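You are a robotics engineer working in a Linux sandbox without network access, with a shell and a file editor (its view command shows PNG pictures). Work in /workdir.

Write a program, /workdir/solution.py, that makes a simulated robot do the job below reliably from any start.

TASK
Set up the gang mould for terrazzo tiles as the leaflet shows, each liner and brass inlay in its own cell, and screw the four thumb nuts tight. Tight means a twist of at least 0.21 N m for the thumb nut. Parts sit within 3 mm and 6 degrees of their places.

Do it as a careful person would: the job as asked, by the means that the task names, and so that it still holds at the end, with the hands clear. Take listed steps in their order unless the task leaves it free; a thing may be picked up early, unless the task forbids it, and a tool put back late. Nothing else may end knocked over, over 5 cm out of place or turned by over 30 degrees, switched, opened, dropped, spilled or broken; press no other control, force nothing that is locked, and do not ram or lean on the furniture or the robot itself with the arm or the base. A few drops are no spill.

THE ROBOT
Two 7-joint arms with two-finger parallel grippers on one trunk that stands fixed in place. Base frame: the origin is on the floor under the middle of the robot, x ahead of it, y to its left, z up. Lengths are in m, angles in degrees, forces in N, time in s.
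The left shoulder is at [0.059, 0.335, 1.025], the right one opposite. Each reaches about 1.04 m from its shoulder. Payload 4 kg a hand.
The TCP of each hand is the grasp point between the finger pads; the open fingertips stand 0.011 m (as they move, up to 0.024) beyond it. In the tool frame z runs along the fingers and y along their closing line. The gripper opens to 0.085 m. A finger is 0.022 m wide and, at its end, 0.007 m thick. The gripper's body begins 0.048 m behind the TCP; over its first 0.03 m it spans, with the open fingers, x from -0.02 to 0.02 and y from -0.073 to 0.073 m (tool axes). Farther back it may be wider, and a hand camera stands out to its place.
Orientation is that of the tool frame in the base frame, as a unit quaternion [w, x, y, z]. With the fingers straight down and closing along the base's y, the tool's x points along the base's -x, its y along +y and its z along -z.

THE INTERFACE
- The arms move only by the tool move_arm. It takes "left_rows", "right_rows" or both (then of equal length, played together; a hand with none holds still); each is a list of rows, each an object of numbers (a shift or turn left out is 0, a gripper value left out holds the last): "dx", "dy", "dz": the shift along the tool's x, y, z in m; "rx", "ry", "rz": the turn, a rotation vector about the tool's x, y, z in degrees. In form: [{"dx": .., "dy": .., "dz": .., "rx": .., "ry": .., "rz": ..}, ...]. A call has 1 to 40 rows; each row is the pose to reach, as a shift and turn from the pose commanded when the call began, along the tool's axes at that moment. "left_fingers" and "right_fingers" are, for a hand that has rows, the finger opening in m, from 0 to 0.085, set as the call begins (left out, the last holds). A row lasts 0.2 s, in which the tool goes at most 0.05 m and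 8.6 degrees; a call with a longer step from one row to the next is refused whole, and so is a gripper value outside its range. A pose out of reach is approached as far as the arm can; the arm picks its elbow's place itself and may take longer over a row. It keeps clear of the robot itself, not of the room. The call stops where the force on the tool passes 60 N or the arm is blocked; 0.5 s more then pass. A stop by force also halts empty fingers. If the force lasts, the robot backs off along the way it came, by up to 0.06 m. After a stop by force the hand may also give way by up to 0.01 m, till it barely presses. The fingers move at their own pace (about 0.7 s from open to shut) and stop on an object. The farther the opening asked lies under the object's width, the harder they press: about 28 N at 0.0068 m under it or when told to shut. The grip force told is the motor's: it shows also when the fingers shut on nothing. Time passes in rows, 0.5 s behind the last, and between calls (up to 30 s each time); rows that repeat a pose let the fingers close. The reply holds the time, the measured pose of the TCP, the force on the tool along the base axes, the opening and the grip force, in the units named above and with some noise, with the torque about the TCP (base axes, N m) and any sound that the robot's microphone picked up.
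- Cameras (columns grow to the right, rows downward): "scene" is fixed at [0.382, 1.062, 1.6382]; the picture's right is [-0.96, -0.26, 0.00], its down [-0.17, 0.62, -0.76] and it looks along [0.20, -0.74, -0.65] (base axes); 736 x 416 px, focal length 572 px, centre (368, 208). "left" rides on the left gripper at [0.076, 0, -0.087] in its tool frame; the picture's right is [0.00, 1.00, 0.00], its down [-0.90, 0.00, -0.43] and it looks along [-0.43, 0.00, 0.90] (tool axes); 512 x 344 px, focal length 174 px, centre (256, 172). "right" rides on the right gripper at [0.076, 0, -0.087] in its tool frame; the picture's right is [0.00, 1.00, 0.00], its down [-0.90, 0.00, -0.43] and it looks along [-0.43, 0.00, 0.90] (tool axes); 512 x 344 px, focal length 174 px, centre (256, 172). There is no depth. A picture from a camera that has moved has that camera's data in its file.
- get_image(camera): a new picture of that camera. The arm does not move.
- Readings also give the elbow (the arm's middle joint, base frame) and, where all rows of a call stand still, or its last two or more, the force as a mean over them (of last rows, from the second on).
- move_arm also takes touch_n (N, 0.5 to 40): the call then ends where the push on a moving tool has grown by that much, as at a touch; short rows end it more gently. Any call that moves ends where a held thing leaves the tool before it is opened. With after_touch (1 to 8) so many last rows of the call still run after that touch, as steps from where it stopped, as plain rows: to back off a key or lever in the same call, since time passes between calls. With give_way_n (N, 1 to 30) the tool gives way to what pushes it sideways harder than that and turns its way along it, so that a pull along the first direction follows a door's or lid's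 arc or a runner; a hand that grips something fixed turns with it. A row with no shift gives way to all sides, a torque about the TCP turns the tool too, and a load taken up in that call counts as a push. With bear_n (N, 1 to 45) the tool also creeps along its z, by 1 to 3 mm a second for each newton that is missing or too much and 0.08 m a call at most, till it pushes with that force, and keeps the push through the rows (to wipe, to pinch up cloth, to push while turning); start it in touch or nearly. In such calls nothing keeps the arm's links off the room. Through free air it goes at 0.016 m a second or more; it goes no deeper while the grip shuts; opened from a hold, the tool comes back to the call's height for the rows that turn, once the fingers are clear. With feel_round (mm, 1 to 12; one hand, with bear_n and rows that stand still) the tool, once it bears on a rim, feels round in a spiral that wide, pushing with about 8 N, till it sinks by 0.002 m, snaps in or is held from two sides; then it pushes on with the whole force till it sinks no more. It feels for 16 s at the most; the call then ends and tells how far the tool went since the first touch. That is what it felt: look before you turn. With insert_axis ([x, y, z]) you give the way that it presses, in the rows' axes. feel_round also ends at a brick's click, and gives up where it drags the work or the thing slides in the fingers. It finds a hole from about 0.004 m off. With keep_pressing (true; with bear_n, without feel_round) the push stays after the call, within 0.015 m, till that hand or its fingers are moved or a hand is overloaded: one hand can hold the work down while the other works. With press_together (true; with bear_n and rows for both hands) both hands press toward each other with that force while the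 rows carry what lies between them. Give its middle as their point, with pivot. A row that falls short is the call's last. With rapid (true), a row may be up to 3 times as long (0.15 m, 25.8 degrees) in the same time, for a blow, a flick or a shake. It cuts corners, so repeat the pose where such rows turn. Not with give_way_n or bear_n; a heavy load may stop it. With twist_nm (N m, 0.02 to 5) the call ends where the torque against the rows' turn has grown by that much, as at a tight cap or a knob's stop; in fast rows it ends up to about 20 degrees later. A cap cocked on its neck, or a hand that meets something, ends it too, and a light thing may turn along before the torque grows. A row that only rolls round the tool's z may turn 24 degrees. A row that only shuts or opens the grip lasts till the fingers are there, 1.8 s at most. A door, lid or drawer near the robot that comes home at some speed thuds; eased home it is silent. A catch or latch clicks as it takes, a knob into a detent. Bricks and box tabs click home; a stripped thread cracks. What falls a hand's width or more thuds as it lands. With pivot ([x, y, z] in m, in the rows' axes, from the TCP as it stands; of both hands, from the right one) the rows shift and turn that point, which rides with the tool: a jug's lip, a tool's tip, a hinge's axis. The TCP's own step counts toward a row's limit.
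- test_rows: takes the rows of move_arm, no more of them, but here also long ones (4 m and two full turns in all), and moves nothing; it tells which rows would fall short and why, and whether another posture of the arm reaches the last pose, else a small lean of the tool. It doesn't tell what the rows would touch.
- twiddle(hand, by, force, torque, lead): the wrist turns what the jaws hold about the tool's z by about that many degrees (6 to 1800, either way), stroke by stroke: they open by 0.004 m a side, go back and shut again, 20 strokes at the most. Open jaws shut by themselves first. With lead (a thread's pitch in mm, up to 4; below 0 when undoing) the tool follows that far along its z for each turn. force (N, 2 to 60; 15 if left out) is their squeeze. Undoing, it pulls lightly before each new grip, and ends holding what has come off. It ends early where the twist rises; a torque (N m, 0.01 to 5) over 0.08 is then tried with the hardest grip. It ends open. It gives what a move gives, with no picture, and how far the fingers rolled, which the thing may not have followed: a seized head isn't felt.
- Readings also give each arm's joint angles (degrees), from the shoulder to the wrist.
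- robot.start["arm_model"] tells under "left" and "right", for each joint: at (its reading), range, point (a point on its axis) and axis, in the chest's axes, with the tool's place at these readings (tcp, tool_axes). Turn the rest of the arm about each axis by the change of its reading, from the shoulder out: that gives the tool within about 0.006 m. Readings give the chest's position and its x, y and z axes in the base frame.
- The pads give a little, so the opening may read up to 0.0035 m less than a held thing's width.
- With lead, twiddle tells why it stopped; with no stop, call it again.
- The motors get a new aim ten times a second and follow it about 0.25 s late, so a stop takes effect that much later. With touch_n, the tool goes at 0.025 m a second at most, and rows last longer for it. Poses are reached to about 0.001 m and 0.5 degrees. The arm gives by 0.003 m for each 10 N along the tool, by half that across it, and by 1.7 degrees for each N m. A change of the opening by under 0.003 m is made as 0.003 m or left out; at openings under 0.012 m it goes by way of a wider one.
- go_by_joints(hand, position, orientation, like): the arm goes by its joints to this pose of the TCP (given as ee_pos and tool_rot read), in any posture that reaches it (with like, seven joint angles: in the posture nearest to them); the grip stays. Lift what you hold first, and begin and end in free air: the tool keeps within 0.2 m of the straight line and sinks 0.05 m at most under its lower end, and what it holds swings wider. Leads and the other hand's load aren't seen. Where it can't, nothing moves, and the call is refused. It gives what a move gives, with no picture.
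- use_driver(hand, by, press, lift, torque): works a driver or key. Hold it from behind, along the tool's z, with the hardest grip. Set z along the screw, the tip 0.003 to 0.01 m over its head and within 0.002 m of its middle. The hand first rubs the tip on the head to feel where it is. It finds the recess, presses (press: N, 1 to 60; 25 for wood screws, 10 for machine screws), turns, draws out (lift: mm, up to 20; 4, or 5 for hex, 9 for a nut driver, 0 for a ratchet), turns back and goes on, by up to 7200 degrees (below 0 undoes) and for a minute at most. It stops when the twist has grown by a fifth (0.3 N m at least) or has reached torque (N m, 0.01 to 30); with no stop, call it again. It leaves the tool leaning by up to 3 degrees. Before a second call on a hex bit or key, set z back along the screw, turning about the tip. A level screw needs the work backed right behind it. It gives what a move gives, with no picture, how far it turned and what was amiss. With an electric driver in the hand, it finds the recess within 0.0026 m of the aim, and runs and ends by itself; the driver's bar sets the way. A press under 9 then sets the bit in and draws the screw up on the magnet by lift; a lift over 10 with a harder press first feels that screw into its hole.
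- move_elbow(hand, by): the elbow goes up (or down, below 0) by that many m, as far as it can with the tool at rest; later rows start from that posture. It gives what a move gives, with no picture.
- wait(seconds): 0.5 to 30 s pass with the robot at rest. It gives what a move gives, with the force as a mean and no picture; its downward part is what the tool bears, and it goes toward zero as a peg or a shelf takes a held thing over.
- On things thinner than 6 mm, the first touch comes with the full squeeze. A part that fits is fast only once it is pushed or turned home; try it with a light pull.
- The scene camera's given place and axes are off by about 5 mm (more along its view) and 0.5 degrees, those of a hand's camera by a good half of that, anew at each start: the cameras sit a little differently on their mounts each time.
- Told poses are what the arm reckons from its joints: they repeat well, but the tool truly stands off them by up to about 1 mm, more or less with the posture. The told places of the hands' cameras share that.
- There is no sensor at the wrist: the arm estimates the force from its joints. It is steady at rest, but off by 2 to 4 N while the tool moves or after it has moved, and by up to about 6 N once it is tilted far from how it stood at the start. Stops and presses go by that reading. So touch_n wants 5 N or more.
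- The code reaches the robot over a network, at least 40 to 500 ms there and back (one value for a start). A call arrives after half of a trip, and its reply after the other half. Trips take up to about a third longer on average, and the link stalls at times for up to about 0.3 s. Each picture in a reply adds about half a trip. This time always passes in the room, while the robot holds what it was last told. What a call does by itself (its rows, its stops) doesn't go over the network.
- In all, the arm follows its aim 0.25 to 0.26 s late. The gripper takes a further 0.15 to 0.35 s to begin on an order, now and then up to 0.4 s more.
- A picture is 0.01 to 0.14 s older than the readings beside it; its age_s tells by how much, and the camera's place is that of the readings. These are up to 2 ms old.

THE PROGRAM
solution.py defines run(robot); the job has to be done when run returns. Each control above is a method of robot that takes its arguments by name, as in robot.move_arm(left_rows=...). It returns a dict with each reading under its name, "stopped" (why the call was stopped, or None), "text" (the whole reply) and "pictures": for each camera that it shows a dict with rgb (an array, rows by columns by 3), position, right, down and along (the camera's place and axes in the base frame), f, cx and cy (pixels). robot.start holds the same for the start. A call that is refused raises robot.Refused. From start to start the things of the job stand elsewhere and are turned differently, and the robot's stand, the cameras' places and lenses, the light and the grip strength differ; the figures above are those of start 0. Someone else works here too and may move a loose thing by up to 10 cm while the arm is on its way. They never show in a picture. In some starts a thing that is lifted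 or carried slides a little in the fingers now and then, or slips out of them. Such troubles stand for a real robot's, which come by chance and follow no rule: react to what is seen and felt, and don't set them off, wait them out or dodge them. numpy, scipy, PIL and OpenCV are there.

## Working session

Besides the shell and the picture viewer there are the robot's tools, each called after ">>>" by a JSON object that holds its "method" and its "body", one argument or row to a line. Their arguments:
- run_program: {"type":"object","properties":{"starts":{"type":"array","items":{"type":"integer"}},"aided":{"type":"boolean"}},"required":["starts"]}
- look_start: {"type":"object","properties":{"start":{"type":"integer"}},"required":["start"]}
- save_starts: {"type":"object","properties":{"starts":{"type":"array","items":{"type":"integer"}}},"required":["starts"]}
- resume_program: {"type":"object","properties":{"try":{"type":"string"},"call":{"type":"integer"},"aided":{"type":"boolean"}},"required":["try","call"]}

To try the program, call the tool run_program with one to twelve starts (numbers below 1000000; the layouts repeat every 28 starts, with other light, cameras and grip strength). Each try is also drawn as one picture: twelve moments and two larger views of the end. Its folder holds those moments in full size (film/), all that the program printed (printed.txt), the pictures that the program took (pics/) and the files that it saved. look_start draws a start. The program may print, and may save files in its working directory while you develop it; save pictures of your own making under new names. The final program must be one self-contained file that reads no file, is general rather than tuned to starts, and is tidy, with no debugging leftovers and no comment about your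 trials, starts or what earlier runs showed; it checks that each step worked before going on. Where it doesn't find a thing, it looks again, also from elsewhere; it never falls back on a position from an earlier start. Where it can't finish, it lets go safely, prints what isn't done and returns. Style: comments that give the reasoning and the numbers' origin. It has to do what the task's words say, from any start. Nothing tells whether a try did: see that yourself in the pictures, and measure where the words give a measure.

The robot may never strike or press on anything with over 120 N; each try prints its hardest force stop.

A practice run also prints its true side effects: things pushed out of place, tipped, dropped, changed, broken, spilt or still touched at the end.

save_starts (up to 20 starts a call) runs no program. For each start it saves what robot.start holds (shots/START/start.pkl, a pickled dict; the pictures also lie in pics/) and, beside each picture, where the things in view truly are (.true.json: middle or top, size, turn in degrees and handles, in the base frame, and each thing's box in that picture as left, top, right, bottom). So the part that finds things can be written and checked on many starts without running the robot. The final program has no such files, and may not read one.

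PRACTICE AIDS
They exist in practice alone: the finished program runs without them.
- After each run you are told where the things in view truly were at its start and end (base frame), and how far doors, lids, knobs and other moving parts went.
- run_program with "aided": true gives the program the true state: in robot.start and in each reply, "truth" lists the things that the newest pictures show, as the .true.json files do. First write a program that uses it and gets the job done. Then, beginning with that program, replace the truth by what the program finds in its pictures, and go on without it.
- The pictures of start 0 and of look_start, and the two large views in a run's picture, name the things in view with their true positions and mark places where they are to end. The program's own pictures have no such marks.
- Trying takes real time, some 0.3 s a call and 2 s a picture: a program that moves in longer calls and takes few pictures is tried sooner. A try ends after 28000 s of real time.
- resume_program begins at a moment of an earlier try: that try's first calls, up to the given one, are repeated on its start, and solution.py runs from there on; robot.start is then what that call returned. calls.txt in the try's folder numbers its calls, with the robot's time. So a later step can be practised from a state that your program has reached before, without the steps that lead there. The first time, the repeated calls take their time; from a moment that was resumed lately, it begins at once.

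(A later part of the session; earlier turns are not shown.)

```bash
cd /workdir && cat src/35_find.py src/37_strays.py
```

```text
# ---------------------------------------------------------------------------
# Finding parts: colour says where to try, the edges say what lies there and how
# ---------------------------------------------------------------------------

LEVELS = (TABLE, BOARD, BOARD + 8 * MM)   # the third is the rack's battens
BENCH = np.array([(FRONT, -0.72), (0.95, 0.76)])   # the part of it that the hands can reach
CELL = 2 * MM                        # grid of the colour maps
FOUND = 0.14                         # least merit of a true find
CLEARLY = 0.2                        # the same where any attitude is tried, as chance then fits better
STANDING = spread(3, 3, 1, 0.05, 0.05, 6)   # doubts about a first guess, and about a part seen before
LEANING = spread(3, 3, 1.5, 6, 6, 6)
KNOWN = spread(3, 3, 0.3, 0.05, 0.05, 6)
HABIT = 1.15                         # how much better a new reading must fit than the old one


def level_grid(area, z):
    xs, ys = (np.arange(low, high, CELL) for low, high in area.T)
    return np.stack([*np.meshgrid(xs, ys), np.full((len(ys), len(xs)), z)], -1)


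def nearness(view, points):
    """Near pictures count most: they are the sharpest and show the least sheen."""
    return ((points - view.eye) ** 2).sum(-1) ** -3


def colour_map(colours, views, area, z):
    """For each place at height z, the share of the pictures that show one of the colours there."""
    points = level_grid(area, z)
    hits, total = np.zeros((2, *points.shape[:2]), np.float32)
    for view in views:
        pixels = view.project(points)
        weight = view.pick(view.free, pixels) * nearness(view, points)
        hits += weight * np.any([view.pick(view.masks[colour], pixels) for colour in colours], 0)
        total += weight
    return hits / np.maximum(total, 1.0), points


def footprint(kind, yaw):
    """A filter that answers 1 to a patch with the kind's outline and nothing around it."""
    half = int(np.hypot(*kind.size[:2]) / 2 / CELL) + 6
    corners = apply(turn(Z, yaw), kind.corners)[:, :2] / CELL + half
    inside = np.zeros((2 * half + 1,) * 2, np.uint8)
    cv2.fillConvexPoly(inside, cv2.convexHull(corners.round().astype(np.int32)), 1)
    ring = cv2.dilate(inside, np.ones((11, 11))) - cv2.dilate(inside, np.ones((3, 3)))
    return (inside / inside.sum() - 0.7 * ring / ring.sum()).astype(np.float32)


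def closeness(points, trail, reach):
    """A weight that falls from 1 to 0 where points are farther than the reach from a trail."""
    return 1 / (1 + (KDTree(np.array(trail)[:, :2]).query(points[..., :2])[0] / reach) ** 4)


def guesses(kind, views, area, count, taken, trail):
    """Level poses at which the kind's colour fills its outline, best first; near a trail, if there is one."""
    colours = [kind.colour] + ["brass", "yellow"] * (kind is NUTS and bool(trail))   # its hub may be up by now
    oblong = kind.size[:2].max() > 1.3 * kind.size[:2].min()
    yaws = np.arange(0, 180, max(3.0, 0.6 / kind.size[:2].max())) if oblong else [0.0]
    top = PLATE * MM if kind is BASE else kind.size[2] * (1.0 if kind.size[0] > 0.2 else 0.7)
    levels = [TABLE] if kind is BASE else LEVELS[::2] if kind.size[0] > 0.2 else [BOARD]
    peaks = None
    for level in levels:
        seen, points = colour_map(colours, views, area, level + top)
        for other, pose in taken:
            local = apply(inv(pose), points)[..., :2]
            seen[(np.abs(local) < other.size[:2] / 2 + 2 * MM).all(-1)] = 0
        for yaw in yaws:
            score = cv2.filter2D(seen, -1, footprint(kind, yaw), borderType=cv2.BORDER_CONSTANT)
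            layer = np.stack([score, np.full_like(score, yaw), np.full_like(score, level)], -1)
            peaks = layer if peaks is None else np.where(layer[..., :1] > peaks[..., :1], layer, peaks)
    peaks[..., 0] *= closeness(points, trail, 0.2) if trail else 1
    poses = []
    while len(poses) < count and peaks[..., 0].max() > 0.25:
        at = np.unravel_index(peaks[..., 0].argmax(), seen.shape)
        poses.append(flat(*points[at][:2], peaks[at][2], peaks[at][1]))
        local = apply(inv(poses[-1]), points)[..., :2]
        peaks[(np.abs(local) < 0.7 * kind.size[:2] + 3 * MM).all(-1), 0] = 0
    return poses


def best_views(kind, pose, views, count):
    """The pictures that show the most of a part's edges; of one hand, as the two differ a little."""
    lengths = [view.lay(view.edges_of(kind.shape, pose), pose)[2].sum() for view in views]
    good = [views[i] for i in np.argsort(lengths)[::-1] if lengths[i] > 0.12 * max(lengths)]
    return [view for view in good if view.lens is good[0].lens][:count]


def merit(kind, fit, views, others):
    """A fit's support, lowered where the pictures show other colours or edges within its outline."""
    coloured = covered = explained = total = 1.0
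    for view in views:
        outline = view.outline(kind.shape.solids, fit.pose)
        free = view.outline(kind.shape.vague, fit.pose) == 0
        for shape, pose in others:
            if pose[2, 3] + shape.middles[:, 2].max() > fit.pose[2, 3]:
                free &= view.outline(shape.solids, pose) == 0
        drawn = np.zeros_like(outline)
        samples = view.edges_of(kind.shape, fit.pose, others)
        for share in np.linspace(-0.5, 0.5, 5):
            points = samples[:, :3] + share * samples[:, 3:6] * samples[:, 12:13]
            column, row = view.project(apply(fit.pose, points)).round().astype(int).clip(0, view.size - 1).T
            drawn[row, column] = 1
        near = (cv2.dilate(outline, np.ones((7, 7))) > 0) & view.free
        edges, free = view.crests[:, near].max(0) ** 2.0, free[near]
        drawn = cv2.dilate(drawn, np.ones((3, 3)))[near] > 0
        # Over other parts, stray edges may be theirs; there the usual three quarters count as explained.
        explained += edges @ (drawn * np.where(free, 1.0, 0.75))
        total += edges @ (drawn | free)
        shown = view.masks[kind.colour]
        if kind is NUTS and apply(inv(fit.pose), view.eye)[2] < 0:   # its hub faces the camera
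            hub = view.outline(kind.shape.solids[1:], fit.pose) > 0
            shown = np.where(hub, view.masks["brass"] | view.masks["yellow"], shown)
        coloured += (shown & view.free)[outline > 0].sum()
        covered += view.free[outline > 0].sum()
    return fit.support * min(1.0, 0.2 + coloured / covered) * explained / total


def attitudes(kind, guess):
    """The ways in which a part may lie at a guessed place, in groups of like poses."""
    long = kind.size[0] > 0.1
    if kind.period < 180:
        yaws = np.arange(0, max(kind.period, 1), 10)
    else:
        yaws = [flip + off * (1.5 if long else 4) for flip in range(0, kind.period, 180)
                for off in range(-2, 3)]
    middle = apply(guess, kind.middle)
    turns = [turn(Z, yaw_of(guess) + yaw) for yaw in yaws]
    for level in {BASE: [TABLE], DIVIDERS: [BOARD]}.get(kind, LEVELS[::2] if long else LEVELS[:2]):
        yield [shift(*middle[:2], level) @ spin for spin in turns]
    if kind is NUTS:   # one that has fallen lies on its head as often as not
        yield [shift(*middle[:2], level + NUT * MM) @ spin @ turn(X, 180) for level in LEVELS[:2] for spin in turns]
    if kind in (SIDES, STRAPS):   # a bar that lies off centre tips over one of the rack's battens
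        yield [shift(*middle[:2], LEVELS[2]) @ spin @ turn(Y, lean) for lean in (-5, 5) for spin in turns]
    # A small part may lean, with its low edge on the bench and its foot on a board's edge.
    for lean in () if kind.size[0] > 0.07 else (13,) if kind.size[0] > 0.04 else (19, 30, 42):
        poses = [shift(*middle[:2]) @ turn(axis, lean) @ shift(*-kind.middle) @ spin
                 for axis in (X, -X, Y, -Y) for spin in turns]
        yield [rested(kind, pose, TABLE) for pose in poses]


def lattice(first, second, reach=(9, 9), step=1.5):
    """Shifts along two directions, up to so many mm."""
    steps = [np.arange(-far, far + 0.1, step) * MM for far in reach]
    return np.array(list(itertools.product(*steps))) @ [first, second]


def sweep(kind, poses, offsets, views, others):
    """The poses, each at its best offset by the edges and the colour under the model, best first."""
    scores = []
    for pose in poses:
        edges, colour, lengths = np.zeros(len(offsets)), 0.0, 1e-6
        for view in views:
            samples = view.edges_of(kind.shape, pose, others)
            if not len(samples):
                continue
            _, normals, length = view.lay(samples, pose)
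            count = 150 if kind.size[0] > 0.1 else 70
            some = np.linspace(0, len(samples) - 1, count).astype(int)
            pixels = view.project(apply(pose, np.r_[samples[some, :3], kind.body]) + offsets[:, None])
            free = view.pick(view.free, pixels)
            ridges = view.ridge_at(pixels[:, :count], normals[some]) * free[:, :count]
            hits = view.pick(view.masks[kind.colour], pixels[:, count:]) * free[:, count:]
            edges += length.sum() * ridges.mean(1)
            colour += length.sum() * hits.sum(1) / np.maximum(free[:, count:].sum(1), 1)
            lengths += length.sum()
        scores.append(edges / lengths * (0.3 + colour / lengths))
    return [shift(*offsets[scores[i].argmax()]) @ poses[i] for i in np.argsort(-np.max(scores, 1))]


def settle(kind, start, views, others, room, doubt):
    """Fit a resting part from a start, within a doubt along the room's axes. Gives merit and pose."""
    axes = inv(start) @ shift(*apply(start, kind.middle))
    spin = 1 if kind.period or askew(start) else 0.01   # that of an upright round part means nothing
    fit = fit_shape(kind.shape, start, views, doubt * (1, 1, 1, 1, 1, spin), others, axes=axes)
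    score, pose = merit(kind, fit, views, others), fit.pose
    if doubt is LEANING:   # it has more freedom to match by chance
        score *= 0.93 if tilt_of(pose) > 0.55 * tilt_of(start) else 0.0
    else:
        pose = shift(*apply(pose, kind.middle)) @ turn(Z, yaw_of(pose @ inv(start))) @ inv(axes)
    # Depth is what pictures tell worst: slide along the sight line till the lowest corner is on a level.
    sight, low = pose[:3, 3] - views[0].eye, apply(pose, kind.corners)[:, 2].min()
    rise = min(np.r_[LEVELS, apply(start, kind.corners)[:, 2].min()] - low, key=abs)
    pose = shift(*sight * rise / sight[2]) @ pose
    return score * (room.bears(kind, pose) if room else 1.0), pose


def best(finds):
    return max(finds, key=lambda find: find[0])


def identify(kind, guess, views, others, room):
    """The best pose of a kind of part near a guessed one, with its merit."""
    views, finds = best_views(kind, guess, views, 3), [(0.0, guess)]
    for poses in attitudes(kind, guess) if views else ():
        finds += [settle(kind, pose, views, others, room, STANDING if upright(pose) else LEANING)
                  for pose in sweep(kind, poses, lattice(X, Y), views, others)[:2]]
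    return best(finds)


def follow_up(kind, pose, view, others, room):
    """A resting part's pose in a new picture. A bar moved along itself looks much the same."""
    along = unit(pose[:3, 0] * (1, 1, 0)) if kind.size[0] > 0.1 else X
    offsets = lattice(along, np.cross(Z, along), (105 if kind.size[0] > 0.1 else 9, 9))
    score, near = settle(kind, pose, [view], others, room, KNOWN)
    swept = sweep(kind, [pose], offsets, [view], others)[0]
    return best([(score * HABIT, near), settle(kind, swept, [view], others, room, KNOWN)])


def find_board(kind, load, beside, views):
    """The pose of the board under some points and beside others: its rim is a step up in brightness."""
    reach = kind.size[:2] + 0.02
    points = level_grid(np.array([load.mean(0)[:2] - reach, load.mean(0)[:2] + reach]), BOARD)
    steps, total = np.zeros((2, 2, *points.shape[:2]), np.float32)
    for view in views:
        pixels, tones = view.project(points), view.tones() - view.lens.wood
        wood = view.free & (cv2.inRange(tones, *COLOURS["wood"][0]) > 0)
        bright = view.pick(tones[..., 2], pixels)
        weight = view.pick(wood, pixels) * nearness(view, points)
        for axis in (0, 1):
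            both = np.minimum(np.roll(weight, 1, 1 - axis), np.roll(weight, -1, 1 - axis))
            step = np.roll(bright, -1, 1 - axis) - np.roll(bright, 1, 1 - axis)
            steps[axis] += both * np.clip(step, -0.15, 0.15)
            total[axis] += both
    steps /= np.maximum(total, 1.0)
    finds = []
    half = int(np.hypot(*kind.size[:2]) / 2 / CELL) + 2
    for yaw in np.arange(-8, 8.1, 0.7):
        corners = apply(turn(Z, yaw), np.c_[rectangle(*kind.size[:2]), np.zeros(4)])[:, :2]
        score = 0.0
        for i, (axis, sign) in enumerate(((1, 1), (0, -1), (1, -1), (0, 1))):
            line = np.zeros((2 * half + 1,) * 2, np.uint8)
            ends = ((corners[[i, (i + 1) % 4]] / CELL + half) * 16).round().astype(int)
            cv2.line(line, *map(tuple, ends.tolist()), 255, 1, cv2.LINE_AA, 4)
            edge = cv2.filter2D(sign * steps[axis], -1, line / np.float32(line.sum()))
            score = score + np.sqrt(np.maximum(edge, 0))   # four fair edges beat one strong one
        for marks, weight, margin in ((load, 0.6 / len(load), 0.0), (beside, -0.3, -0.005)):
            for mark in marks:
                local = apply(turn(Z, -yaw), mark - points)[..., :2]
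                score += weight * (np.abs(local) < kind.size[:2] / 2 + margin).all(-1)
        score[points[..., 0] - kind.size[0] / 2 < FRONT + 0.015] = 0   # not the bench's own edge
        at = np.unravel_index(score.argmax(), score.shape)
        finds.append((score[at], flat(*points[at][:2], TABLE, yaw)))
    return best(finds)[1]


# ---------------------------------------------------------------------------
# Finding a part that has fallen, and may lie anywhere and anyhow
# ---------------------------------------------------------------------------

class Evidence:
    """What a picture says about a missing part: each pixel votes for it or against it.

    A pixel of the part's colour votes for it, unless a known thing there accounts for that colour.
    Deep shadow, which takes all colour away, has no vote.
    """

    # In shade or sheen these are taken for one another.
    ALIKE = {"grey": ("grey", "dark"), "dark": ("dark", "grey"), "brass": ("brass", "yellow"),
             "yellow": ("yellow", "brass")}
    CHANCE = 0.25   # how clear an edge seems along any line through a cluttered picture
    BAND = 8        # pixels: an edge counts as much as a band of votes this wide

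    def __init__(self, view, colour, things):
        self.view, alike = view, self.ALIKE.get(colour, [colour])
        ends = view.on_level(np.stack(np.meshgrid(*map(np.arange, view.size)), -1), TABLE)
        shares, known = np.ones(ends.shape[:2]), np.zeros(ends.shape[:2], np.uint8)
        for thing in things:
            back = inv(thing.pose)
            for solid in thing.kind.shape.solids:
                at = np.nonzero(view.outline([solid], thing.pose))
                enters = solid.span(apply(back, view.eye), apply(back, ends[at]), 0.0)[0]
                wall = view.eye[2] + enters * (TABLE - view.eye[2]) < thing.middle[2] + thing.kind.size[2] / 2 - MM
                same = (thing.kind.colour in alike) | (wall & (thing.kind is SIDES and "grey" in alike))
                known[at] = np.where(enters < shares[at], same, known[at])
                shares[at] = np.minimum(shares[at], enters)
        self.depth = (shares * np.linalg.norm(ends - view.eye, axis=-1)).astype(np.float32)
        shown = view.masks[colour] & ~(view.masks["black"] & (colour == "brass"))
        shown |= view.masks["yellow"] & (colour == "brass")
        shown &= (cv2.dilate(known, np.ones((5, 5))) == 0) & (ends[..., 0] > FRONT - 0.02)
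        hub = ("brass", "yellow") * (colour == "dark")   # a nut's, which may be up
        against = ~np.any([view.masks[name] for name in ("black", *alike, *hub)], 0)
        self.votes = cv2.GaussianBlur((shown * np.float32(1) - against) * view.free, (0, 0), 1.0)

    def sees(self, points):
        """The points' pixels, and which of the points no known thing hides."""
        view = self.view
        pixels, distance = view.project(points), np.linalg.norm(points - view.eye, axis=-1)
        return pixels, view.pick(self.depth, pixels) > (distance - 3 * MM) * view.pick(view.free, pixels)

    def at(self, points):
        pixels, seen = self.sees(points)
        return self.view.pick(self.votes, pixels) * seen

    def weigh(self, surface, edges):
        """The votes within the outline of a surface and the clearness of its edges, in square pixels.

        Both hold many poses' samples, in the room. Also tells which points of the surface are seen.
        """
        view, (points, normals), (places, along, a, b) = self.view, surface, edges
        (pixels, seen), sight = self.sees(points), view.eye - points
        area = np.maximum((normals * sight).sum(-1), 0) * view.focal ** 2 / (sight ** 2).sum(-1) ** 1.5
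        votes = (area * view.pick(self.votes, pixels) * seen).sum(-1)
        (pixels, shown), sight = self.sees(places), view.eye - places
        along = view.project(places + along) - pixels
        shown &= (np.maximum((a * sight).sum(-1), (b * sight).sum(-1)) > 0) & view.pick(view.free, pixels)
        clear = view.ridge_at(pixels, along[..., ::-1] * (1, -1)) - self.CHANCE
        return votes + self.BAND * (clear * shown * np.linalg.norm(along, axis=-1)).sum(-1), seen


def traces(kind, evidence, area, trail, reach=0.1):
    """Where the pictures agree most that there is something of the kind's colour, near a trail of points."""
    blur, layers = min(kind.size[:2].min() / 4 + 0.004, 0.012) / CELL, []
    heights = TABLE + np.arange(6, 60, 8) * MM
    for z in heights:
        points, votes, total = level_grid(area, z), 0.0, 1.0
        for one in evidence:
            weight = one.view.pick(one.view.free, one.view.project(points)) * nearness(one.view, points)
            votes, total = votes + weight * np.maximum(one.at(points), -0.3), total + weight
        layers.append(cv2.GaussianBlur(np.maximum(votes / total, 0), (0, 0), blur))
    score, height = np.max(layers, 0), heights[np.argmax(layers, 0)]
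    score *= closeness(points, trail, reach)
    while score.max() > 0.05:
        at = np.unravel_index(score.argmax(), score.shape)
        yield np.r_[points[at][:2], height[at]]
        score[np.linalg.norm(points - points[at], axis=-1) < 0.05] = 0


def surface_of(kind, count):
    """Points scattered evenly over a kind's hull, and its outward normals there."""
    hull, random = ConvexHull(kind.corners), np.random.default_rng(0)
    corners = kind.corners[hull.simplices]
    areas = np.linalg.norm(np.cross(corners[:, 1] - corners[:, 0], corners[:, 2] - corners[:, 0]), axis=1)
    faces = np.searchsorted(np.cumsum(areas), (np.arange(count) + 0.5) / count * areas.sum())
    shares = random.dirichlet(np.ones(3), count)
    return (corners[faces] * shares[..., None]).sum(1), hull.equations[faces, :3] * hull.area / count


def grope(kind, point, evidence, count):
    """Poses near a point at which the kind's outline takes in the most votes, best first.

    Many random poses each climb by random steps that get smaller.
    """
    random = np.random.default_rng(0)
    surface = np.array(surface_of(kind, 120))
    edges = kind.shape.samples[kind.shape.samples[:, 13] == 0]
    stride = len(edges) / 120
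    edges = edges[(np.arange(120) * stride).astype(int)]
    edges = np.array([edges[:, :3], edges[:, 3:6] * edges[:, 12:13] * stride, edges[:, 6:9], edges[:, 9:12]])
    for samples in (surface, edges):
        samples[0] -= kind.middle
    arms = np.sqrt((kind.size ** 2).sum() - kind.size ** 2) / 2   # how far a turn about each axis carries a corner
    strides = np.sqrt(kind.size / kind.size.max()) / 2            # steps are longest along the part
    outline = np.linalg.norm(surface[1], axis=1).sum() / 4        # on average a quarter of the surface
    whole = sum(outline * one.view.focal ** 2 / ((point - one.view.eye) ** 2).sum() for one in evidence)

    def votes(turns, places):
        placed = [samples[:, None] @ np.swapaxes(turns, 1, 2) for samples in (surface, edges)]
        for samples in placed:
            samples[0] += places[:, None]
        scores, seen = zip(*[one.weigh(*placed) for one in evidence])
        # What no picture sees of the surface is likely sunk into something, and counts twice against it.
        return sum(scores) - 2 * whole * (1 - np.any(seen, 0).mean(1))

    turns, places = Rotation.random(400, random).as_matrix(), np.tile(point, (400, 1))
    scores = votes(turns, places)
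    for number, step in enumerate(np.geomspace(kind.size.max() / 5, 0.5 * MM, 200)):
        twists = random.normal(0, np.minimum(step / arms, 0.5), places.shape)
        turned = turns @ Rotation.from_rotvec(twists).as_matrix()
        moved = places + np.einsum("nij,nj->ni", turns, random.normal(0, step * strides, places.shape))
        gains = votes(turned, moved)
        better = gains > scores
        turns[better], places[better], scores[better] = turned[better], moved[better], gains[better]
        keep = np.argsort(-scores)[:max(400 - 3 * number, 60)]
        turns, places, scores = turns[keep], places[keep], scores[keep]
    poses = []
    for rotation, place in zip(turns, places):
        pose = shift(*place)
        pose[:3, :3] = rotation
        pose = pose @ shift(*-kind.middle)
        if all(differ(kind, pose, other) > 3 * MM for other in poses):
            poses.append(pose)
    return poses[:count]


def differ(kind, a, b):
    """How far the corners of a part in one pose are at most from those in another."""
    return np.linalg.norm(apply(a, kind.corners)[:, None] - apply(b, kind.corners), axis=-1).min(1).max()


def flipped(kind, pose):
    """The poses in which a part's main body has the same outline as in this one."""
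    core = shift(*kind.middle if kind is DIVIDERS else kind.shape.solids[0].middle)
    return [pose @ core @ turn(axis, 180) @ inv(core) for axis in (X, Y, Z)]


def squared(kind, pose):
    """A pose that is close to one of the part's ways to lie on a level, made exactly that."""
    faces = kind.hull.normals @ pose[:3, :3].T
    down = faces[faces[:, 2].argmin()]
    if down[2] < -np.cos(4 * DEG):
        middle = shift(*apply(pose, kind.middle))
        pose = middle @ from_step(np.r_[0, 0, 0, np.cross(Z, down)]) @ inv(middle) @ pose
    # A part that is the same either way up is taken to be upright.
    return flipped(kind, pose)[1] if kind.reversible and tilt_of(pose) > 90 else pose


def locate(kind, point, evidence, others, room):
    """The best pose of a part that lies near a point in any attitude, with its merit."""
    views, doubt = [one.view for one in evidence], spread(3, 3, 3, 8, 8, 8)

    def refined(start):
        fit = fit_shape(kind.shape, start, views, doubt, others, (4, 3, 2, 1.5), shift(*kind.middle))
        return merit(kind, fit, views, others) * room.bears(kind, fit.pose), fit

    def ways_round(start):
        return [refined(pose) for pose in [start] + flipped(kind, start)]

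    fit = best([find for start in grope(kind, point, evidence, 8) for find in ways_round(start)])[1]
    # A pose that hides a faint boss has fewer edges to miss, and must not win by that.
    score, fit = max(ways_round(fit.pose), key=lambda find: find[0] * find[1].length ** 0.6)
    return score, squared(kind, fit.pose)
```

```bash
cd /workdir && grep -n 'note(\|state(\|dump(\|open(\|pickle\|truth' solution.py; tail -45 solution.py; md5sum solution.py; cp solution.py final_a.py
```

```text
    def begin(self):
        for hand, arm in self.arms.items():
            arm.swing(parking_place(hand, 90))
        self.survey()

    def advance(self, step):
        """Do the next open seat of a step, if there is one."""
        seat = next((seat for seat in step if not seat.done), None)
        if seat and not seat.thing and not self.bench.adopt(seat):
            self.fill(seat)
        if seat and seat.kind is NUTS:
            self.tighten(seat, 3)

    def work(self):
        self.persist(self.begin)
        self.persist(self.slide_base)
        for step in self.bench.steps:
            while not all(seat.done for seat in step):
                self.persist(self.advance, step)
        for seat in self.bench.steps[-1][:-1]:   # the later nuts have drawn the straps down further
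            self.persist(self.tighten, seat, 1)

    def finish(self):
        """Let go of everything and take the hands back to where they began."""
        try:
            self.free_hands()
            for arm in self.arms.values():
                self.park(arm)
            for arm in self.arms.values():
                arm.swing(arm.home)
        except (Trouble, self.robot.Refused) as trouble:
            print("While clearing the hands:", trouble)


def run(robot):
    job = Job(robot)
    try:
        job.work()
    except Trouble as trouble:
        print("Giving up:", trouble)
    finally:
        job.finish()
    undone = [seat.name for seat in job.bench.seats if not seat.done]
    print("Not done: " + "; ".join(undone) if undone else "The mould is set up and its four nuts are tight.")
0c5e50c68568474234f5fff60736ff48  solution.py
```

>>> {"method": "run_program", "body": {
  "starts": [140,141,142,143,144,145,146,147,148,149,150,151]
}}

```text
start 140: the program ran to its end; ended at 2275 s after 1009 calls; force stops 0; side effects: none; picture: runs/043_start140/film.png
truly, at the start (base frame, m): gang mould base middle [0.754, 0.025, 0.767], turned -89.0 degrees; slotted side middle [0.689, 0.262, 0.771], turned 2.0 degrees; clamp strap middle [0.684, 0.434, 0.761], turned 2.0 degrees; slotted side middle [0.688, 0.319, 0.771], turned 2.0 degrees; clamp strap middle [0.686, 0.377, 0.761], turned 2.0 degrees; divider middle [0.585, -0.195, 0.77], turned -90.0 degrees; divider middle [0.635, -0.195, 0.77], turned -90.0 degrees; divider middle [0.685, -0.195, 0.77], turned -90.0 degrees; divider middle [0.735, -0.195, 0.77], turned -90.0 degrees; divider middle [0.785, -0.195, 0.77], turned -90.0 degrees; round inlay middle [0.765, -0.284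, 0.758], turned -90.0 degrees; red liner middle [0.531, -0.081, 0.755], turned 14.0 degrees; square inlay middle [0.536, -0.178, 0.755], turned -13.0 degrees; blue liner middle [0.574, 0.166, 0.756], turned -86.0 degrees; green liner middle [0.61, -0.07, 0.755], turned -14.0 degrees; hexagon inlay middle [0.814, -0.287, 0.758], turned -91.0 degrees
truly, at the end (base frame, m): gang mould base middle [0.741, 0.064, 0.767], turned -84.0 degrees; slotted side middle [0.791, 0.069, 0.765], turned 96.0 degrees; clamp strap middle [0.691, 0.058, 0.783], turned -84.0 degrees; slotted side middle [0.691, 0.058, 0.765], turned -84.0 degrees; clamp strap middle [0.791, 0.069, 0.783], turned -84.0 degrees; divider middle [0.729, 0.18, 0.772], turned -174.0 degrees; divider middle [0.735, 0.122, 0.772], turned -174.0 degrees; divider middle [0.747, 0.006, 0.772], turned 6.0 degrees; divider middle [0.741, 0.064, 0.772], turned -174.0 degrees; divider middle [0.753, -0.052, 0.772], turned 6.0 degrees; round inlay middle [0.724, 0.15, 0.769], turned -24.0 degrees; red liner middle [0.732, 0.151, 0.758], turned -85.0 degrees; square inlay middle [0.73, 0.093, 0.769], turned 6.0 degrees; blue liner middle [0.738, 0.094, 0.758], turned -84.0 degrees; green liner middle [0.743, 0.036, 0.757], turned -84.0 degrees; hexagon inlay middle [0.742, -0.023, 0.769], turned -84.0 degrees
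178 s: the mould is not where it was
1520 s: the fingers did not close on the thumb nut
The mould is set up and its four nuts are tight.

start 141: the program ran to its end; ended at 3307 s after 1240 calls; force stops 0; side effects: none; picture: runs/043_start141/film.png
truly, at the start (base frame, m): gang mould base middle [0.745, 0.014, 0.767], turned -89.0 degrees; slotted side middle [0.685, 0.214, 0.771], turned 0.0 degrees; clamp strap middle [0.685, 0.386, 0.761], turned 0.0 degrees; slotted side middle [0.685, 0.271, 0.771], turned 0.0 degrees; clamp strap middle [0.685, 0.329, 0.761], turned 0.0 degrees; divider middle [0.585, -0.245, 0.77], turned -90.0 degrees; divider middle [0.635, -0.245, 0.77], turned -90.0 degrees; divider middle [0.685, -0.245, 0.77], turned -90.0 degrees; divider middle [0.735, -0.245, 0.77], turned -90.0 degrees; divider middle [0.785, -0.245, 0.77], turned -90.0 degrees; round inlay middle [0.566, -0.34, 0.758], turned -28.0 degrees; red liner middle [0.59, -0.044, 0.756], turned -90.0 degrees; square inlay middle [0.626, -0.333, 0.758], turned -78.0 degrees; blue liner middle [0.617, 0.1, 0.756], turned -19.0 degrees; green liner middle [0.602, -0.135, 0.755], turned 75.0 degrees; hexagon inlay middle [0.735, -0.349, 0.758], turned 159.0 degrees
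truly, at the end (base frame, m): gang mould base middle [0.736, -0.016, 0.767], turned -93.0 degrees; slotted side middle [0.686, -0.014, 0.765], turned -93.0 degrees; clamp strap middle [0.786, -0.02, 0.783], turned 87.0 degrees; slotted side middle [0.787, -0.019, 0.765], turned 87.0 degrees; clamp strap middle [0.686, -0.014, 0.783], turned -93.0 degrees; divider middle [0.731, -0.132, 0.772], turned -3.0 degrees; divider middle [0.737, -0.017, 0.772], turned -3.0 degrees; divider middle [0.741, 0.042, 0.772], turned -3.0 degrees; divider middle [0.743, 0.099, 0.772], turned 177.0 degrees; divider middle [0.734, -0.074, 0.772], turned -3.0 degrees; round inlay middle [0.733, 0.071, 0.769], turned -106.0 degrees; red liner middle [0.741, 0.071, 0.758], turned -94.0 degrees; square inlay middle [0.73, 0.014, 0.769], turned -2.0 degrees; blue liner middle [0.738, 0.013, 0.758], turned -94.0 degrees; green liner middle [0.734, -0.045, 0.757], turned -94.0 degrees; hexagon inlay middle [0.723, -0.103, 0.769], turned -154.0 degrees
727 s: the square inlay is not seen in its place
836 s: the hand did not get to the square inlay
1151 s: the divider has stayed behind
1274 s: the divider has stayed behind
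1599 s: the divider can't be set in as it is held
The mould is set up and its four nuts are tight.

start 142: the program ran to its end; ended at 2002 s after 892 calls; force stops 0; side effects: none; picture: runs/043_start142/film.png
truly, at the start (base frame, m): gang mould base middle [0.747, 0.001, 0.767], turned -95.0 degrees; slotted side middle [0.712, 0.209, 0.771], turned -1.0 degrees; clamp strap middle [0.715, 0.381, 0.761], turned -1.0 degrees; slotted side middle [0.713, 0.266, 0.771], turned -1.0 degrees; clamp strap middle [0.714, 0.324, 0.761], turned -1.0 degrees; divider middle [0.585, -0.245, 0.77], turned -90.0 degrees; divider middle [0.635, -0.245, 0.77], turned -90.0 degrees; divider middle [0.685, -0.245, 0.77], turned -90.0 degrees; divider middle [0.735, -0.245, 0.77], turned -90.0 degrees; divider middle [0.785, -0.245, 0.77], turned -90.0 degrees; round inlay middle [0.606, -0.329, 0.758], turned -143.0 degrees; red liner middle [0.568, -0.057, 0.756], turned 71.0 degrees; square inlay middle [0.536, -0.27, 0.755], turned 1.0 degrees; blue liner middle [0.572, 0.106, 0.756], turned -86.0 degrees; green liner middle [0.587, -0.128, 0.755], turned -86.0 degrees; hexagon inlay middle [0.685, -0.334, 0.758], turned -90.0 degrees
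truly, at the end (base frame, m): gang mould base middle [0.713, 0.014, 0.767], turned -88.0 degrees; slotted side middle [0.664, 0.013, 0.765], turned -88.0 degrees; clamp strap middle [0.664, 0.013, 0.783], turned -88.0 degrees; slotted side middle [0.764, 0.017, 0.765], turned 92.0 degrees; clamp strap middle [0.764, 0.016, 0.783], turned 92.0 degrees; divider middle [0.71, 0.131, 0.772], turned 3.0 degrees; divider middle [0.714, 0.015, 0.772], turned 2.0 degrees; divider middle [0.717, -0.043, 0.772], turned 2.0 degrees; divider middle [0.712, 0.073, 0.772], turned -178.0 degrees; divider middle [0.718, -0.101, 0.772], turned 2.0 degrees; round inlay middle [0.702, 0.102, 0.769], turned 145.0 degrees; red liner middle [0.71, 0.102, 0.758], turned -88.0 degrees; square inlay middle [0.705, 0.043, 0.769], turned 2.0 degrees; blue liner middle [0.713, 0.043, 0.758], turned -87.0 degrees; green liner middle [0.715, -0.015, 0.757], turned -88.0 degrees; hexagon inlay middle [0.71, -0.073, 0.769], turned 153.0 degrees
The mould is set up and its four nuts are tight.

start 143: the program ran to its end; ended at 2284 s after 924 calls; force stops 0; side effects: none; picture: runs/043_start143/film.png
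truly, at the start (base frame, m): gang mould base middle [0.74, -0.057, 0.767], turned -92.0 degrees; slotted side middle [0.685, 0.164, 0.771], turned 0.0 degrees; clamp strap middle [0.685, 0.336, 0.761], turned 0.0 degrees; slotted side middle [0.685, 0.221, 0.771], turned 0.0 degrees; clamp strap middle [0.685, 0.279, 0.761], turned 0.0 degrees; divider middle [0.585, -0.295, 0.77], turned -90.0 degrees; divider middle [0.635, -0.295, 0.77], turned -90.0 degrees; divider middle [0.685, -0.295, 0.77], turned -90.0 degrees; divider middle [0.735, -0.295, 0.77], turned -90.0 degrees; divider middle [0.785, -0.295, 0.77], turned -90.0 degrees; round inlay middle [0.804, -0.414, 0.758], turned -141.0 degrees; red liner middle [0.588, -0.096, 0.756], turned -91.0 degrees; square inlay middle [0.605, -0.384, 0.758], turned -90.0 degrees; blue liner middle [0.55, 0.067, 0.756], turned 35.0 degrees; green liner middle [0.587, -0.174, 0.755], turned -91.0 degrees; hexagon inlay middle [0.531, -0.385, 0.755], turned 108.0 degrees
truly, at the end (base frame, m): gang mould base middle [0.734, -0.079, 0.767], turned -96.0 degrees; slotted side middle [0.784, -0.083, 0.765], turned 84.0 degrees; clamp strap middle [0.784, -0.084, 0.783], turned 84.0 degrees; slotted side middle [0.684, -0.074, 0.765], turned -96.0 degrees; clamp strap middle [0.685, -0.074, 0.783], turned -96.0 degrees; divider middle [0.746, 0.037, 0.772], turned 174.0 degrees; divider middle [0.728, -0.136, 0.772], turned -5.0 degrees; divider middle [0.735, -0.079, 0.772], turned -6.0 degrees; divider middle [0.74, -0.021, 0.772], turned -6.0 degrees; divider middle [0.723, -0.194, 0.772], turned -5.0 degrees; round inlay middle [0.736, 0.009, 0.769], turned -116.0 degrees; red liner middle [0.744, 0.008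, 0.758], turned -96.0 degrees; square inlay middle [0.73, -0.049, 0.769], turned 174.0 degrees; blue liner middle [0.738, -0.05, 0.758], turned -96.0 degrees; green liner middle [0.731, -0.107, 0.757], turned -96.0 degrees; hexagon inlay middle [0.717, -0.164, 0.769], turned 144.0 degrees
395 s: the fingers did not close on the yellow liner
The mould is set up and its four nuts are tight.

start 144: the program ran to its end; ended at 1757 s after 807 calls; force stops 0; side effects: none; picture: runs/043_start144/film.png
truly, at the start (base frame, m): gang mould base middle [0.751, 0.055, 0.767], turned -94.0 degrees; slotted side middle [0.672, 0.26, 0.771], turned 0.0 degrees; clamp strap middle [0.672, 0.432, 0.761], turned 0.0 degrees; slotted side middle [0.672, 0.317, 0.771], turned 0.0 degrees; clamp strap middle [0.672, 0.375, 0.761], turned 0.0 degrees; divider middle [0.585, -0.195, 0.77], turned -90.0 degrees; divider middle [0.635, -0.195, 0.77], turned -90.0 degrees; divider middle [0.685, -0.195, 0.77], turned -90.0 degrees; divider middle [0.735, -0.195, 0.77], turned -90.0 degrees; divider middle [0.785, -0.195, 0.77], turned -90.0 degrees; round inlay middle [0.75, -0.292, 0.758], turned -179.0 degrees; red liner middle [0.57, 0.002, 0.756], turned -91.0 degrees; square inlay middle [0.567, -0.316, 0.758], turned -128.0 degrees; blue liner middle [0.593, 0.158, 0.756], turned 57.0 degrees; green liner middle [0.568, -0.076, 0.755], turned -91.0 degrees; hexagon inlay middle [0.84, -0.325, 0.754], turned 100.0 degrees
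truly, at the end (base frame, m): gang mould base middle [0.718, 0.075, 0.767], turned -89.0 degrees; slotted side middle [0.668, 0.073, 0.765], turned -89.0 degrees; clamp strap middle [0.768, 0.076, 0.783], turned -89.0 degrees; slotted side middle [0.768, 0.076, 0.765], turned 91.0 degrees; clamp strap middle [0.668, 0.074, 0.783], turned -89.0 degrees; divider middle [0.715, 0.191, 0.772], turned -179.0 degrees; divider middle [0.716, 0.133, 0.772], turned -179.0 degrees; divider middle [0.718, 0.017, 0.772], turned 1.0 degrees; divider middle [0.718, 0.074, 0.772], turned -179.0 degrees; divider middle [0.72, -0.041, 0.772], turned 1.0 degrees; round inlay middle [0.708, 0.161, 0.769], turned 121.0 degrees; red liner middle [0.717, 0.162, 0.758], turned -89.0 degrees; square inlay middle [0.709, 0.105, 0.769], turned -180.0 degrees; blue liner middle [0.718, 0.104, 0.758], turned -90.0 degrees; green liner middle [0.719, 0.046, 0.757], turned -89.0 degrees; hexagon inlay middle [0.711, -0.012, 0.769], turned -29.0 degrees
The mould is set up and its four nuts are tight.

start 145: the program ran to its end; ended at 1880 s after 855 calls; force stops 0; side effects: none; picture: runs/043_start145/film.png
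truly, at the start (base frame, m): gang mould base middle [0.746, 0.105, 0.767], turned -86.0 degrees; slotted side middle [0.695, 0.312, 0.771], turned -3.0 degrees; clamp strap middle [0.704, 0.484, 0.761], turned -3.0 degrees; slotted side middle [0.698, 0.369, 0.771], turned -3.0 degrees; clamp strap middle [0.701, 0.427, 0.761], turned -3.0 degrees; divider middle [0.585, -0.145, 0.77], turned -90.0 degrees; divider middle [0.635, -0.145, 0.77], turned -90.0 degrees; divider middle [0.685, -0.145, 0.77], turned -90.0 degrees; divider middle [0.735, -0.145, 0.77], turned -90.0 degrees; divider middle [0.785, -0.145, 0.77], turned -90.0 degrees; round inlay middle [0.844, -0.229, 0.749], turned -122.0 degrees; red liner middle [0.589, 0.058, 0.756], turned -84.0 degrees; square inlay middle [0.532, -0.256, 0.755], turned 62.0 degrees; blue liner middle [0.572, 0.2, 0.756], turned 127.0 degrees; green liner middle [0.593, -0.034, 0.755], turned -87.0 degrees; hexagon inlay middle [0.685, -0.234, 0.758], turned -90.0 degrees
truly, at the end (base frame, m): gang mould base middle [0.728, 0.117, 0.767], turned -84.0 degrees; slotted side middle [0.778, 0.121, 0.765], turned 95.0 degrees; clamp strap middle [0.778, 0.121, 0.783], turned -84.0 degrees; slotted side middle [0.678, 0.112, 0.765], turned -84.0 degrees; clamp strap middle [0.678, 0.112, 0.783], turned -84.0 degrees; divider middle [0.718, 0.232, 0.772], turned -174.0 degrees; divider middle [0.723, 0.174, 0.772], turned -175.0 degrees; divider middle [0.728, 0.116, 0.772], turned -174.0 degrees; divider middle [0.734, 0.058, 0.772], turned -175.0 degrees; divider middle [0.739, 0.001, 0.772], turned 6.0 degrees; round inlay middle [0.712, 0.203, 0.769], turned -101.0 degrees; red liner middle [0.72, 0.203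, 0.758], turned -84.0 degrees; square inlay middle [0.718, 0.145, 0.769], turned 95.0 degrees; blue liner middle [0.726, 0.146, 0.758], turned -85.0 degrees; green liner middle [0.731, 0.087, 0.757], turned -84.0 degrees; hexagon inlay middle [0.729, 0.03, 0.769], turned -24.0 degrees
The mould is set up and its four nuts are tight.

start 146: the program ran to its end; ended at 2218 s after 820 calls; force stops 0; side effects: none; picture: runs/043_start146/film.png
truly, at the start (base frame, m): gang mould base middle [0.749, 0.145, 0.767], turned -92.0 degrees; slotted side middle [0.685, 0.364, 0.771], turned 0.0 degrees; clamp strap middle [0.685, 0.536, 0.761], turned 0.0 degrees; slotted side middle [0.685, 0.421, 0.771], turned 0.0 degrees; clamp strap middle [0.685, 0.479, 0.761], turned 0.0 degrees; divider middle [0.585, -0.095, 0.77], turned -90.0 degrees; divider middle [0.635, -0.095, 0.77], turned -90.0 degrees; divider middle [0.685, -0.095, 0.77], turned -90.0 degrees; divider middle [0.735, -0.095, 0.77], turned -90.0 degrees; divider middle [0.785, -0.095, 0.77], turned -90.0 degrees; round inlay middle [0.765, -0.184, 0.758], turned -90.0 degrees; red liner middle [0.59, 0.106, 0.756], turned -90.0 degrees; square inlay middle [0.538, -0.06, 0.756], turned 32.0 degrees; blue liner middle [0.546, 0.269, 0.756], turned 128.0 degrees; green liner middle [0.59, 0.028, 0.755], turned -90.0 degrees; hexagon inlay middle [0.882, -0.207, 0.749], turned 0.0 degrees
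truly, at the end (base frame, m): gang mould base middle [0.723, 0.156, 0.767], turned -90.0 degrees; slotted side middle [0.773, 0.155, 0.765], turned 90.0 degrees; clamp strap middle [0.773, 0.156, 0.783], turned -90.0 degrees; slotted side middle [0.672, 0.155, 0.765], turned -90.0 degrees; clamp strap middle [0.673, 0.156, 0.783], turned -90.0 degrees; divider middle [0.723, 0.271, 0.772], turned -180.0 degrees; divider middle [0.723, 0.213, 0.772], turned -180.0 degrees; divider middle [0.724, 0.155, 0.772], turned -180.0 degrees; divider middle [0.724, 0.097, 0.772], turned -180.0 degrees; divider middle [0.723, 0.039, 0.772], turned 0.0 degrees; round inlay middle [0.715, 0.242, 0.769], turned -15.0 degrees; red liner middle [0.723, 0.242, 0.758], turned -89.0 degrees; square inlay middle [0.716, 0.184, 0.769], turned 0.0 degrees; blue liner middle [0.723, 0.185, 0.758], turned -90.0 degrees; green liner middle [0.724, 0.126, 0.757], turned -90.0 degrees; hexagon inlay middle [0.716, 0.068, 0.769], turned -30.0 degrees
The mould is set up and its four nuts are tight.

start 147: the program ran to its end; ended at 2103 s after 928 calls; force stops 0; side effects: none; picture: runs/043_start147/film.png
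truly, at the start (base frame, m): gang mould base middle [0.754, 0.145, 0.767], turned -89.0 degrees; slotted side middle [0.761, 0.595, 0.754], turned 176.0 degrees; clamp strap middle [0.678, 0.542, 0.761], turned -2.0 degrees; slotted side middle [0.674, 0.427, 0.771], turned -2.0 degrees; clamp strap middle [0.676, 0.485, 0.761], turned -2.0 degrees; divider middle [0.585, -0.095, 0.77], turned -90.0 degrees; divider middle [0.635, -0.095, 0.77], turned -90.0 degrees; divider middle [0.685, -0.095, 0.77], turned -90.0 degrees; divider middle [0.735, -0.095, 0.77], turned -90.0 degrees; divider middle [0.785, -0.095, 0.77], turned -90.0 degrees; round inlay middle [0.537, -0.151, 0.756], turned -118.0 degrees; red liner middle [0.525, 0.104, 0.753], turned 175.0 degrees; square inlay middle [0.586, -0.214, 0.758], turned 26.0 degrees; blue liner middle [0.571, 0.273, 0.756], turned -132.0 degrees; green liner middle [0.559, 0.014, 0.755], turned 177.0 degrees; hexagon inlay middle [0.685, -0.184, 0.758], turned -90.0 degrees
truly, at the end (base frame, m): gang mould base middle [0.726, 0.155, 0.767], turned -89.0 degrees; slotted side middle [0.776, 0.155, 0.765], turned 91.0 degrees; clamp strap middle [0.776, 0.155, 0.783], turned -89.0 degrees; slotted side middle [0.676, 0.154, 0.765], turned -89.0 degrees; clamp strap middle [0.676, 0.154, 0.783], turned -89.0 degrees; divider middle [0.724, 0.271, 0.772], turned -179.0 degrees; divider middle [0.725, 0.213, 0.772], turned -179.0 degrees; divider middle [0.726, 0.155, 0.772], turned -179.0 degrees; divider middle [0.727, 0.097, 0.772], turned -179.0 degrees; divider middle [0.728, 0.039, 0.772], turned 1.0 degrees; round inlay middle [0.717, 0.241, 0.769], turned 61.0 degrees; red liner middle [0.725, 0.242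, 0.758], turned -89.0 degrees; square inlay middle [0.717, 0.183, 0.769], turned 91.0 degrees; blue liner middle [0.726, 0.184, 0.758], turned -89.0 degrees; green liner middle [0.727, 0.126, 0.757], turned -89.0 degrees; hexagon inlay middle [0.72, 0.068, 0.769], turned 152.0 degrees
The mould is set up and its four nuts are tight.

start 148: the program ran to its end; ended at 2212 s after 922 calls; force stops 0; side effects: none; picture: runs/043_start148/film.png
truly, at the start (base frame, m): gang mould base middle [0.747, -0.073, 0.767], turned 95.0 degrees; slotted side middle [0.685, 0.164, 0.771], turned 0.0 degrees; clamp strap middle [0.685, 0.336, 0.761], turned 0.0 degrees; slotted side middle [0.685, 0.221, 0.771], turned 0.0 degrees; clamp strap middle [0.685, 0.279, 0.761], turned 0.0 degrees; divider middle [0.585, -0.295, 0.77], turned -90.0 degrees; divider middle [0.635, -0.295, 0.77], turned -90.0 degrees; divider middle [0.685, -0.295, 0.77], turned -90.0 degrees; divider middle [0.735, -0.295, 0.77], turned -90.0 degrees; divider middle [0.785, -0.295, 0.77], turned -90.0 degrees; round inlay middle [0.756, -0.397, 0.758], turned -7.0 degrees; red liner middle [0.523, -0.139, 0.753], turned -177.0 degrees; square inlay middle [0.593, -0.374, 0.758], turned 142.0 degrees; blue liner middle [0.561, 0.061, 0.756], turned 155.0 degrees; green liner middle [0.61, -0.178, 0.755], turned 14.0 degrees; hexagon inlay middle [0.838, -0.418, 0.755], turned -18.0 degrees
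truly, at the end (base frame, m): gang mould base middle [0.726, -0.084, 0.767], turned 89.0 degrees; slotted side middle [0.677, -0.083, 0.765], turned -91.0 degrees; clamp strap middle [0.776, -0.084, 0.783], turned 89.0 degrees; slotted side middle [0.776, -0.084, 0.765], turned 89.0 degrees; clamp strap middle [0.676, -0.084, 0.783], turned -91.0 degrees; divider middle [0.725, -0.142, 0.772], turned -1.0 degrees; divider middle [0.728, -0.025, 0.772], turned -1.0 degrees; divider middle [0.727, -0.083, 0.772], turned -1.0 degrees; divider middle [0.725, -0.2, 0.772], turned -1.0 degrees; divider middle [0.728, 0.033, 0.772], turned -1.0 degrees; round inlay middle [0.733, -0.171, 0.769], turned -82.0 degrees; red liner middle [0.725, -0.171, 0.758], turned 89.0 degrees; square inlay middle [0.733, -0.113, 0.769], turned -180.0 degrees; blue liner middle [0.726, -0.112, 0.758], turned 90.0 degrees; green liner middle [0.727, -0.055, 0.757], turned 89.0 degrees; hexagon inlay middle [0.736, 0.004, 0.769], turned -91.0 degrees
365 s: stopped in row 10 (right hand): the held thing left the tool; the commanded pose is now the measured one
The mould is set up and its four nuts are tight.

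start 149: the program ran to its end; ended at 2225 s after 878 calls; force stops 0; side effects: none; picture: runs/043_start149/film.png
truly, at the start (base frame, m): gang mould base middle [0.753, 0.03, 0.767], turned -90.0 degrees; slotted side middle [0.685, 0.264, 0.771], turned 0.0 degrees; clamp strap middle [0.685, 0.436, 0.761], turned 0.0 degrees; slotted side middle [0.685, 0.321, 0.771], turned 0.0 degrees; clamp strap middle [0.685, 0.379, 0.761], turned 0.0 degrees; divider middle [0.58, -0.197, 0.77], turned -91.0 degrees; divider middle [0.63, -0.198, 0.77], turned -91.0 degrees; divider middle [0.68, -0.199, 0.77], turned -91.0 degrees; divider middle [0.73, -0.2, 0.77], turned -91.0 degrees; divider middle [0.78, -0.2, 0.77], turned -91.0 degrees; round inlay middle [0.847, -0.337, 0.749], turned -27.0 degrees; red liner middle [0.55, 0.006, 0.756], turned 98.0 degrees; square inlay middle [0.554, -0.28, 0.758], turned 4.0 degrees; blue liner middle [0.61, 0.158, 0.756], turned -27.0 degrees; green liner middle [0.566, -0.074, 0.755], turned 3.0 degrees; hexagon inlay middle [0.665, -0.298, 0.758], turned -40.0 degrees
truly, at the end (base frame, m): gang mould base middle [0.738, 0.029, 0.767], turned -83.0 degrees; slotted side middle [0.689, 0.023, 0.765], turned -83.0 degrees; clamp strap middle [0.689, 0.024, 0.783], turned -83.0 degrees; slotted side middle [0.788, 0.035, 0.765], turned 97.0 degrees; clamp strap middle [0.788, 0.036, 0.783], turned -83.0 degrees; divider middle [0.724, 0.144, 0.772], turned -173.0 degrees; divider middle [0.73, 0.087, 0.772], turned -173.0 degrees; divider middle [0.746, -0.028, 0.772], turned 7.0 degrees; divider middle [0.739, 0.029, 0.772], turned -173.0 degrees; divider middle [0.752, -0.086, 0.772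], turned -173.0 degrees; round inlay middle [0.72, 0.115, 0.769], turned -5.0 degrees; red liner middle [0.728, 0.116, 0.758], turned -83.0 degrees; square inlay middle [0.727, 0.057, 0.769], turned -83.0 degrees; blue liner middle [0.735, 0.058, 0.758], turned -83.0 degrees; green liner middle [0.742, 0.0, 0.757], turned -83.0 degrees; hexagon inlay middle [0.741, -0.057, 0.769], turned -143.0 degrees
The mould is set up and its four nuts are tight.

start 150: the program ran to its end; ended at 2063 s after 940 calls; force stops 0; side effects: none; picture: runs/043_start150/film.png
truly, at the start (base frame, m): gang mould base middle [0.75, 0.091, 0.767], turned -89.0 degrees; slotted side middle [0.685, 0.314, 0.771], turned 0.0 degrees; clamp strap middle [0.685, 0.486, 0.761], turned 0.0 degrees; slotted side middle [0.685, 0.371, 0.771], turned 0.0 degrees; clamp strap middle [0.685, 0.429, 0.761], turned 0.0 degrees; divider middle [0.585, -0.145, 0.77], turned -90.0 degrees; divider middle [0.635, -0.145, 0.77], turned -90.0 degrees; divider middle [0.685, -0.145, 0.77], turned -90.0 degrees; divider middle [0.735, -0.145, 0.77], turned -90.0 degrees; divider middle [0.785, -0.145, 0.77], turned -90.0 degrees; round inlay middle [0.679, -0.233, 0.758], turned -131.0 degrees; red liner middle [0.59, 0.056, 0.756], turned -90.0 degrees; square inlay middle [0.607, -0.224, 0.758], turned 28.0 degrees; blue liner middle [0.547, 0.227, 0.756], turned 105.0 degrees; green liner middle [0.625, -0.022, 0.755], turned 5.0 degrees; hexagon inlay middle [0.548, -0.224, 0.758], turned -81.0 degrees
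truly, at the end (base frame, m): gang mould base middle [0.738, 0.103, 0.767], turned -85.0 degrees; slotted side middle [0.788, 0.107, 0.765], turned 95.0 degrees; clamp strap middle [0.688, 0.098, 0.783], turned -85.0 degrees; slotted side middle [0.688, 0.099, 0.765], turned -85.0 degrees; clamp strap middle [0.788, 0.107, 0.783], turned 95.0 degrees; divider middle [0.73, 0.219, 0.772], turned -176.0 degrees; divider middle [0.735, 0.161, 0.772], turned -176.0 degrees; divider middle [0.738, 0.103, 0.772], turned -176.0 degrees; divider middle [0.748, -0.012, 0.772], turned -176.0 degrees; divider middle [0.744, 0.045, 0.772], turned -175.0 degrees; round inlay middle [0.724, 0.188, 0.769], turned -82.0 degrees; red liner middle [0.731, 0.189, 0.758], turned -86.0 degrees; square inlay middle [0.729, 0.131, 0.769], turned 95.0 degrees; blue liner middle [0.736, 0.131, 0.758], turned -85.0 degrees; green liner middle [0.741, 0.074, 0.757], turned -86.0 degrees; hexagon inlay middle [0.737, 0.016, 0.769], turned -28.0 degrees
358 s: stopped in row 9 (left hand): the held thing left the tool; the commanded pose is now the measured one
669 s: stopped in row 5 (right hand): the held thing left the tool; the commanded pose is now the measured one
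The mould is set up and its four nuts are tight.

start 151: the program ran to its end; ended at 2199 s after 895 calls; force stops 0; side effects: none; picture: runs/043_start151/film.png
truly, at the start (base frame, m): gang mould base middle [0.745, 0.045, 0.767], turned -90.0 degrees; slotted side middle [0.702, 0.252, 0.771], turned 2.0 degrees; clamp strap middle [0.743, 0.443, 0.761], turned -4.0 degrees; slotted side middle [0.735, 0.328, 0.771], turned -4.0 degrees; clamp strap middle [0.739, 0.386, 0.761], turned -4.0 degrees; divider middle [0.585, -0.195, 0.77], turned -90.0 degrees; divider middle [0.635, -0.195, 0.77], turned -90.0 degrees; divider middle [0.685, -0.195, 0.77], turned -90.0 degrees; divider middle [0.735, -0.195, 0.77], turned -90.0 degrees; divider middle [0.785, -0.195, 0.77], turned -90.0 degrees; round inlay middle [0.778, -0.275, 0.758], turned -30.0 degrees; red liner middle [0.592, -0.005, 0.756], turned -89.0 degrees; square inlay middle [0.597, -0.297, 0.758], turned -63.0 degrees; blue liner middle [0.591, 0.151, 0.756], turned -89.0 degrees; green liner middle [0.578, -0.08, 0.755], turned 72.0 degrees; hexagon inlay middle [0.877, -0.276, 0.749], turned -28.0 degrees
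truly, at the end (base frame, m): gang mould base middle [0.708, 0.051, 0.767], turned -83.0 degrees; slotted side middle [0.758, 0.058, 0.765], turned 97.0 degrees; clamp strap middle [0.659, 0.045, 0.783], turned -83.0 degrees; slotted side middle [0.659, 0.045, 0.765], turned -83.0 degrees; clamp strap middle [0.758, 0.058, 0.783], turned -83.0 degrees; divider middle [0.694, 0.166, 0.772], turned -172.0 degrees; divider middle [0.709, 0.051, 0.772], turned 8.0 degrees; divider middle [0.716, -0.006, 0.772], turned 7.0 degrees; divider middle [0.702, 0.109, 0.772], turned -173.0 degrees; divider middle [0.723, -0.063, 0.772], turned 8.0 degrees; round inlay middle [0.69, 0.137, 0.769], turned 53.0 degrees; red liner middle [0.697, 0.138, 0.758], turned -83.0 degrees; square inlay middle [0.697, 0.08, 0.769], turned 7.0 degrees; blue liner middle [0.705, 0.08, 0.758], turned -83.0 degrees; green liner middle [0.712, 0.023, 0.757], turned -83.0 degrees; hexagon inlay middle [0.712, -0.035, 0.769], turned -23.0 degrees
337 s: the fingers did not close on the blue liner
The mould is set up and its four nuts are tight.
```

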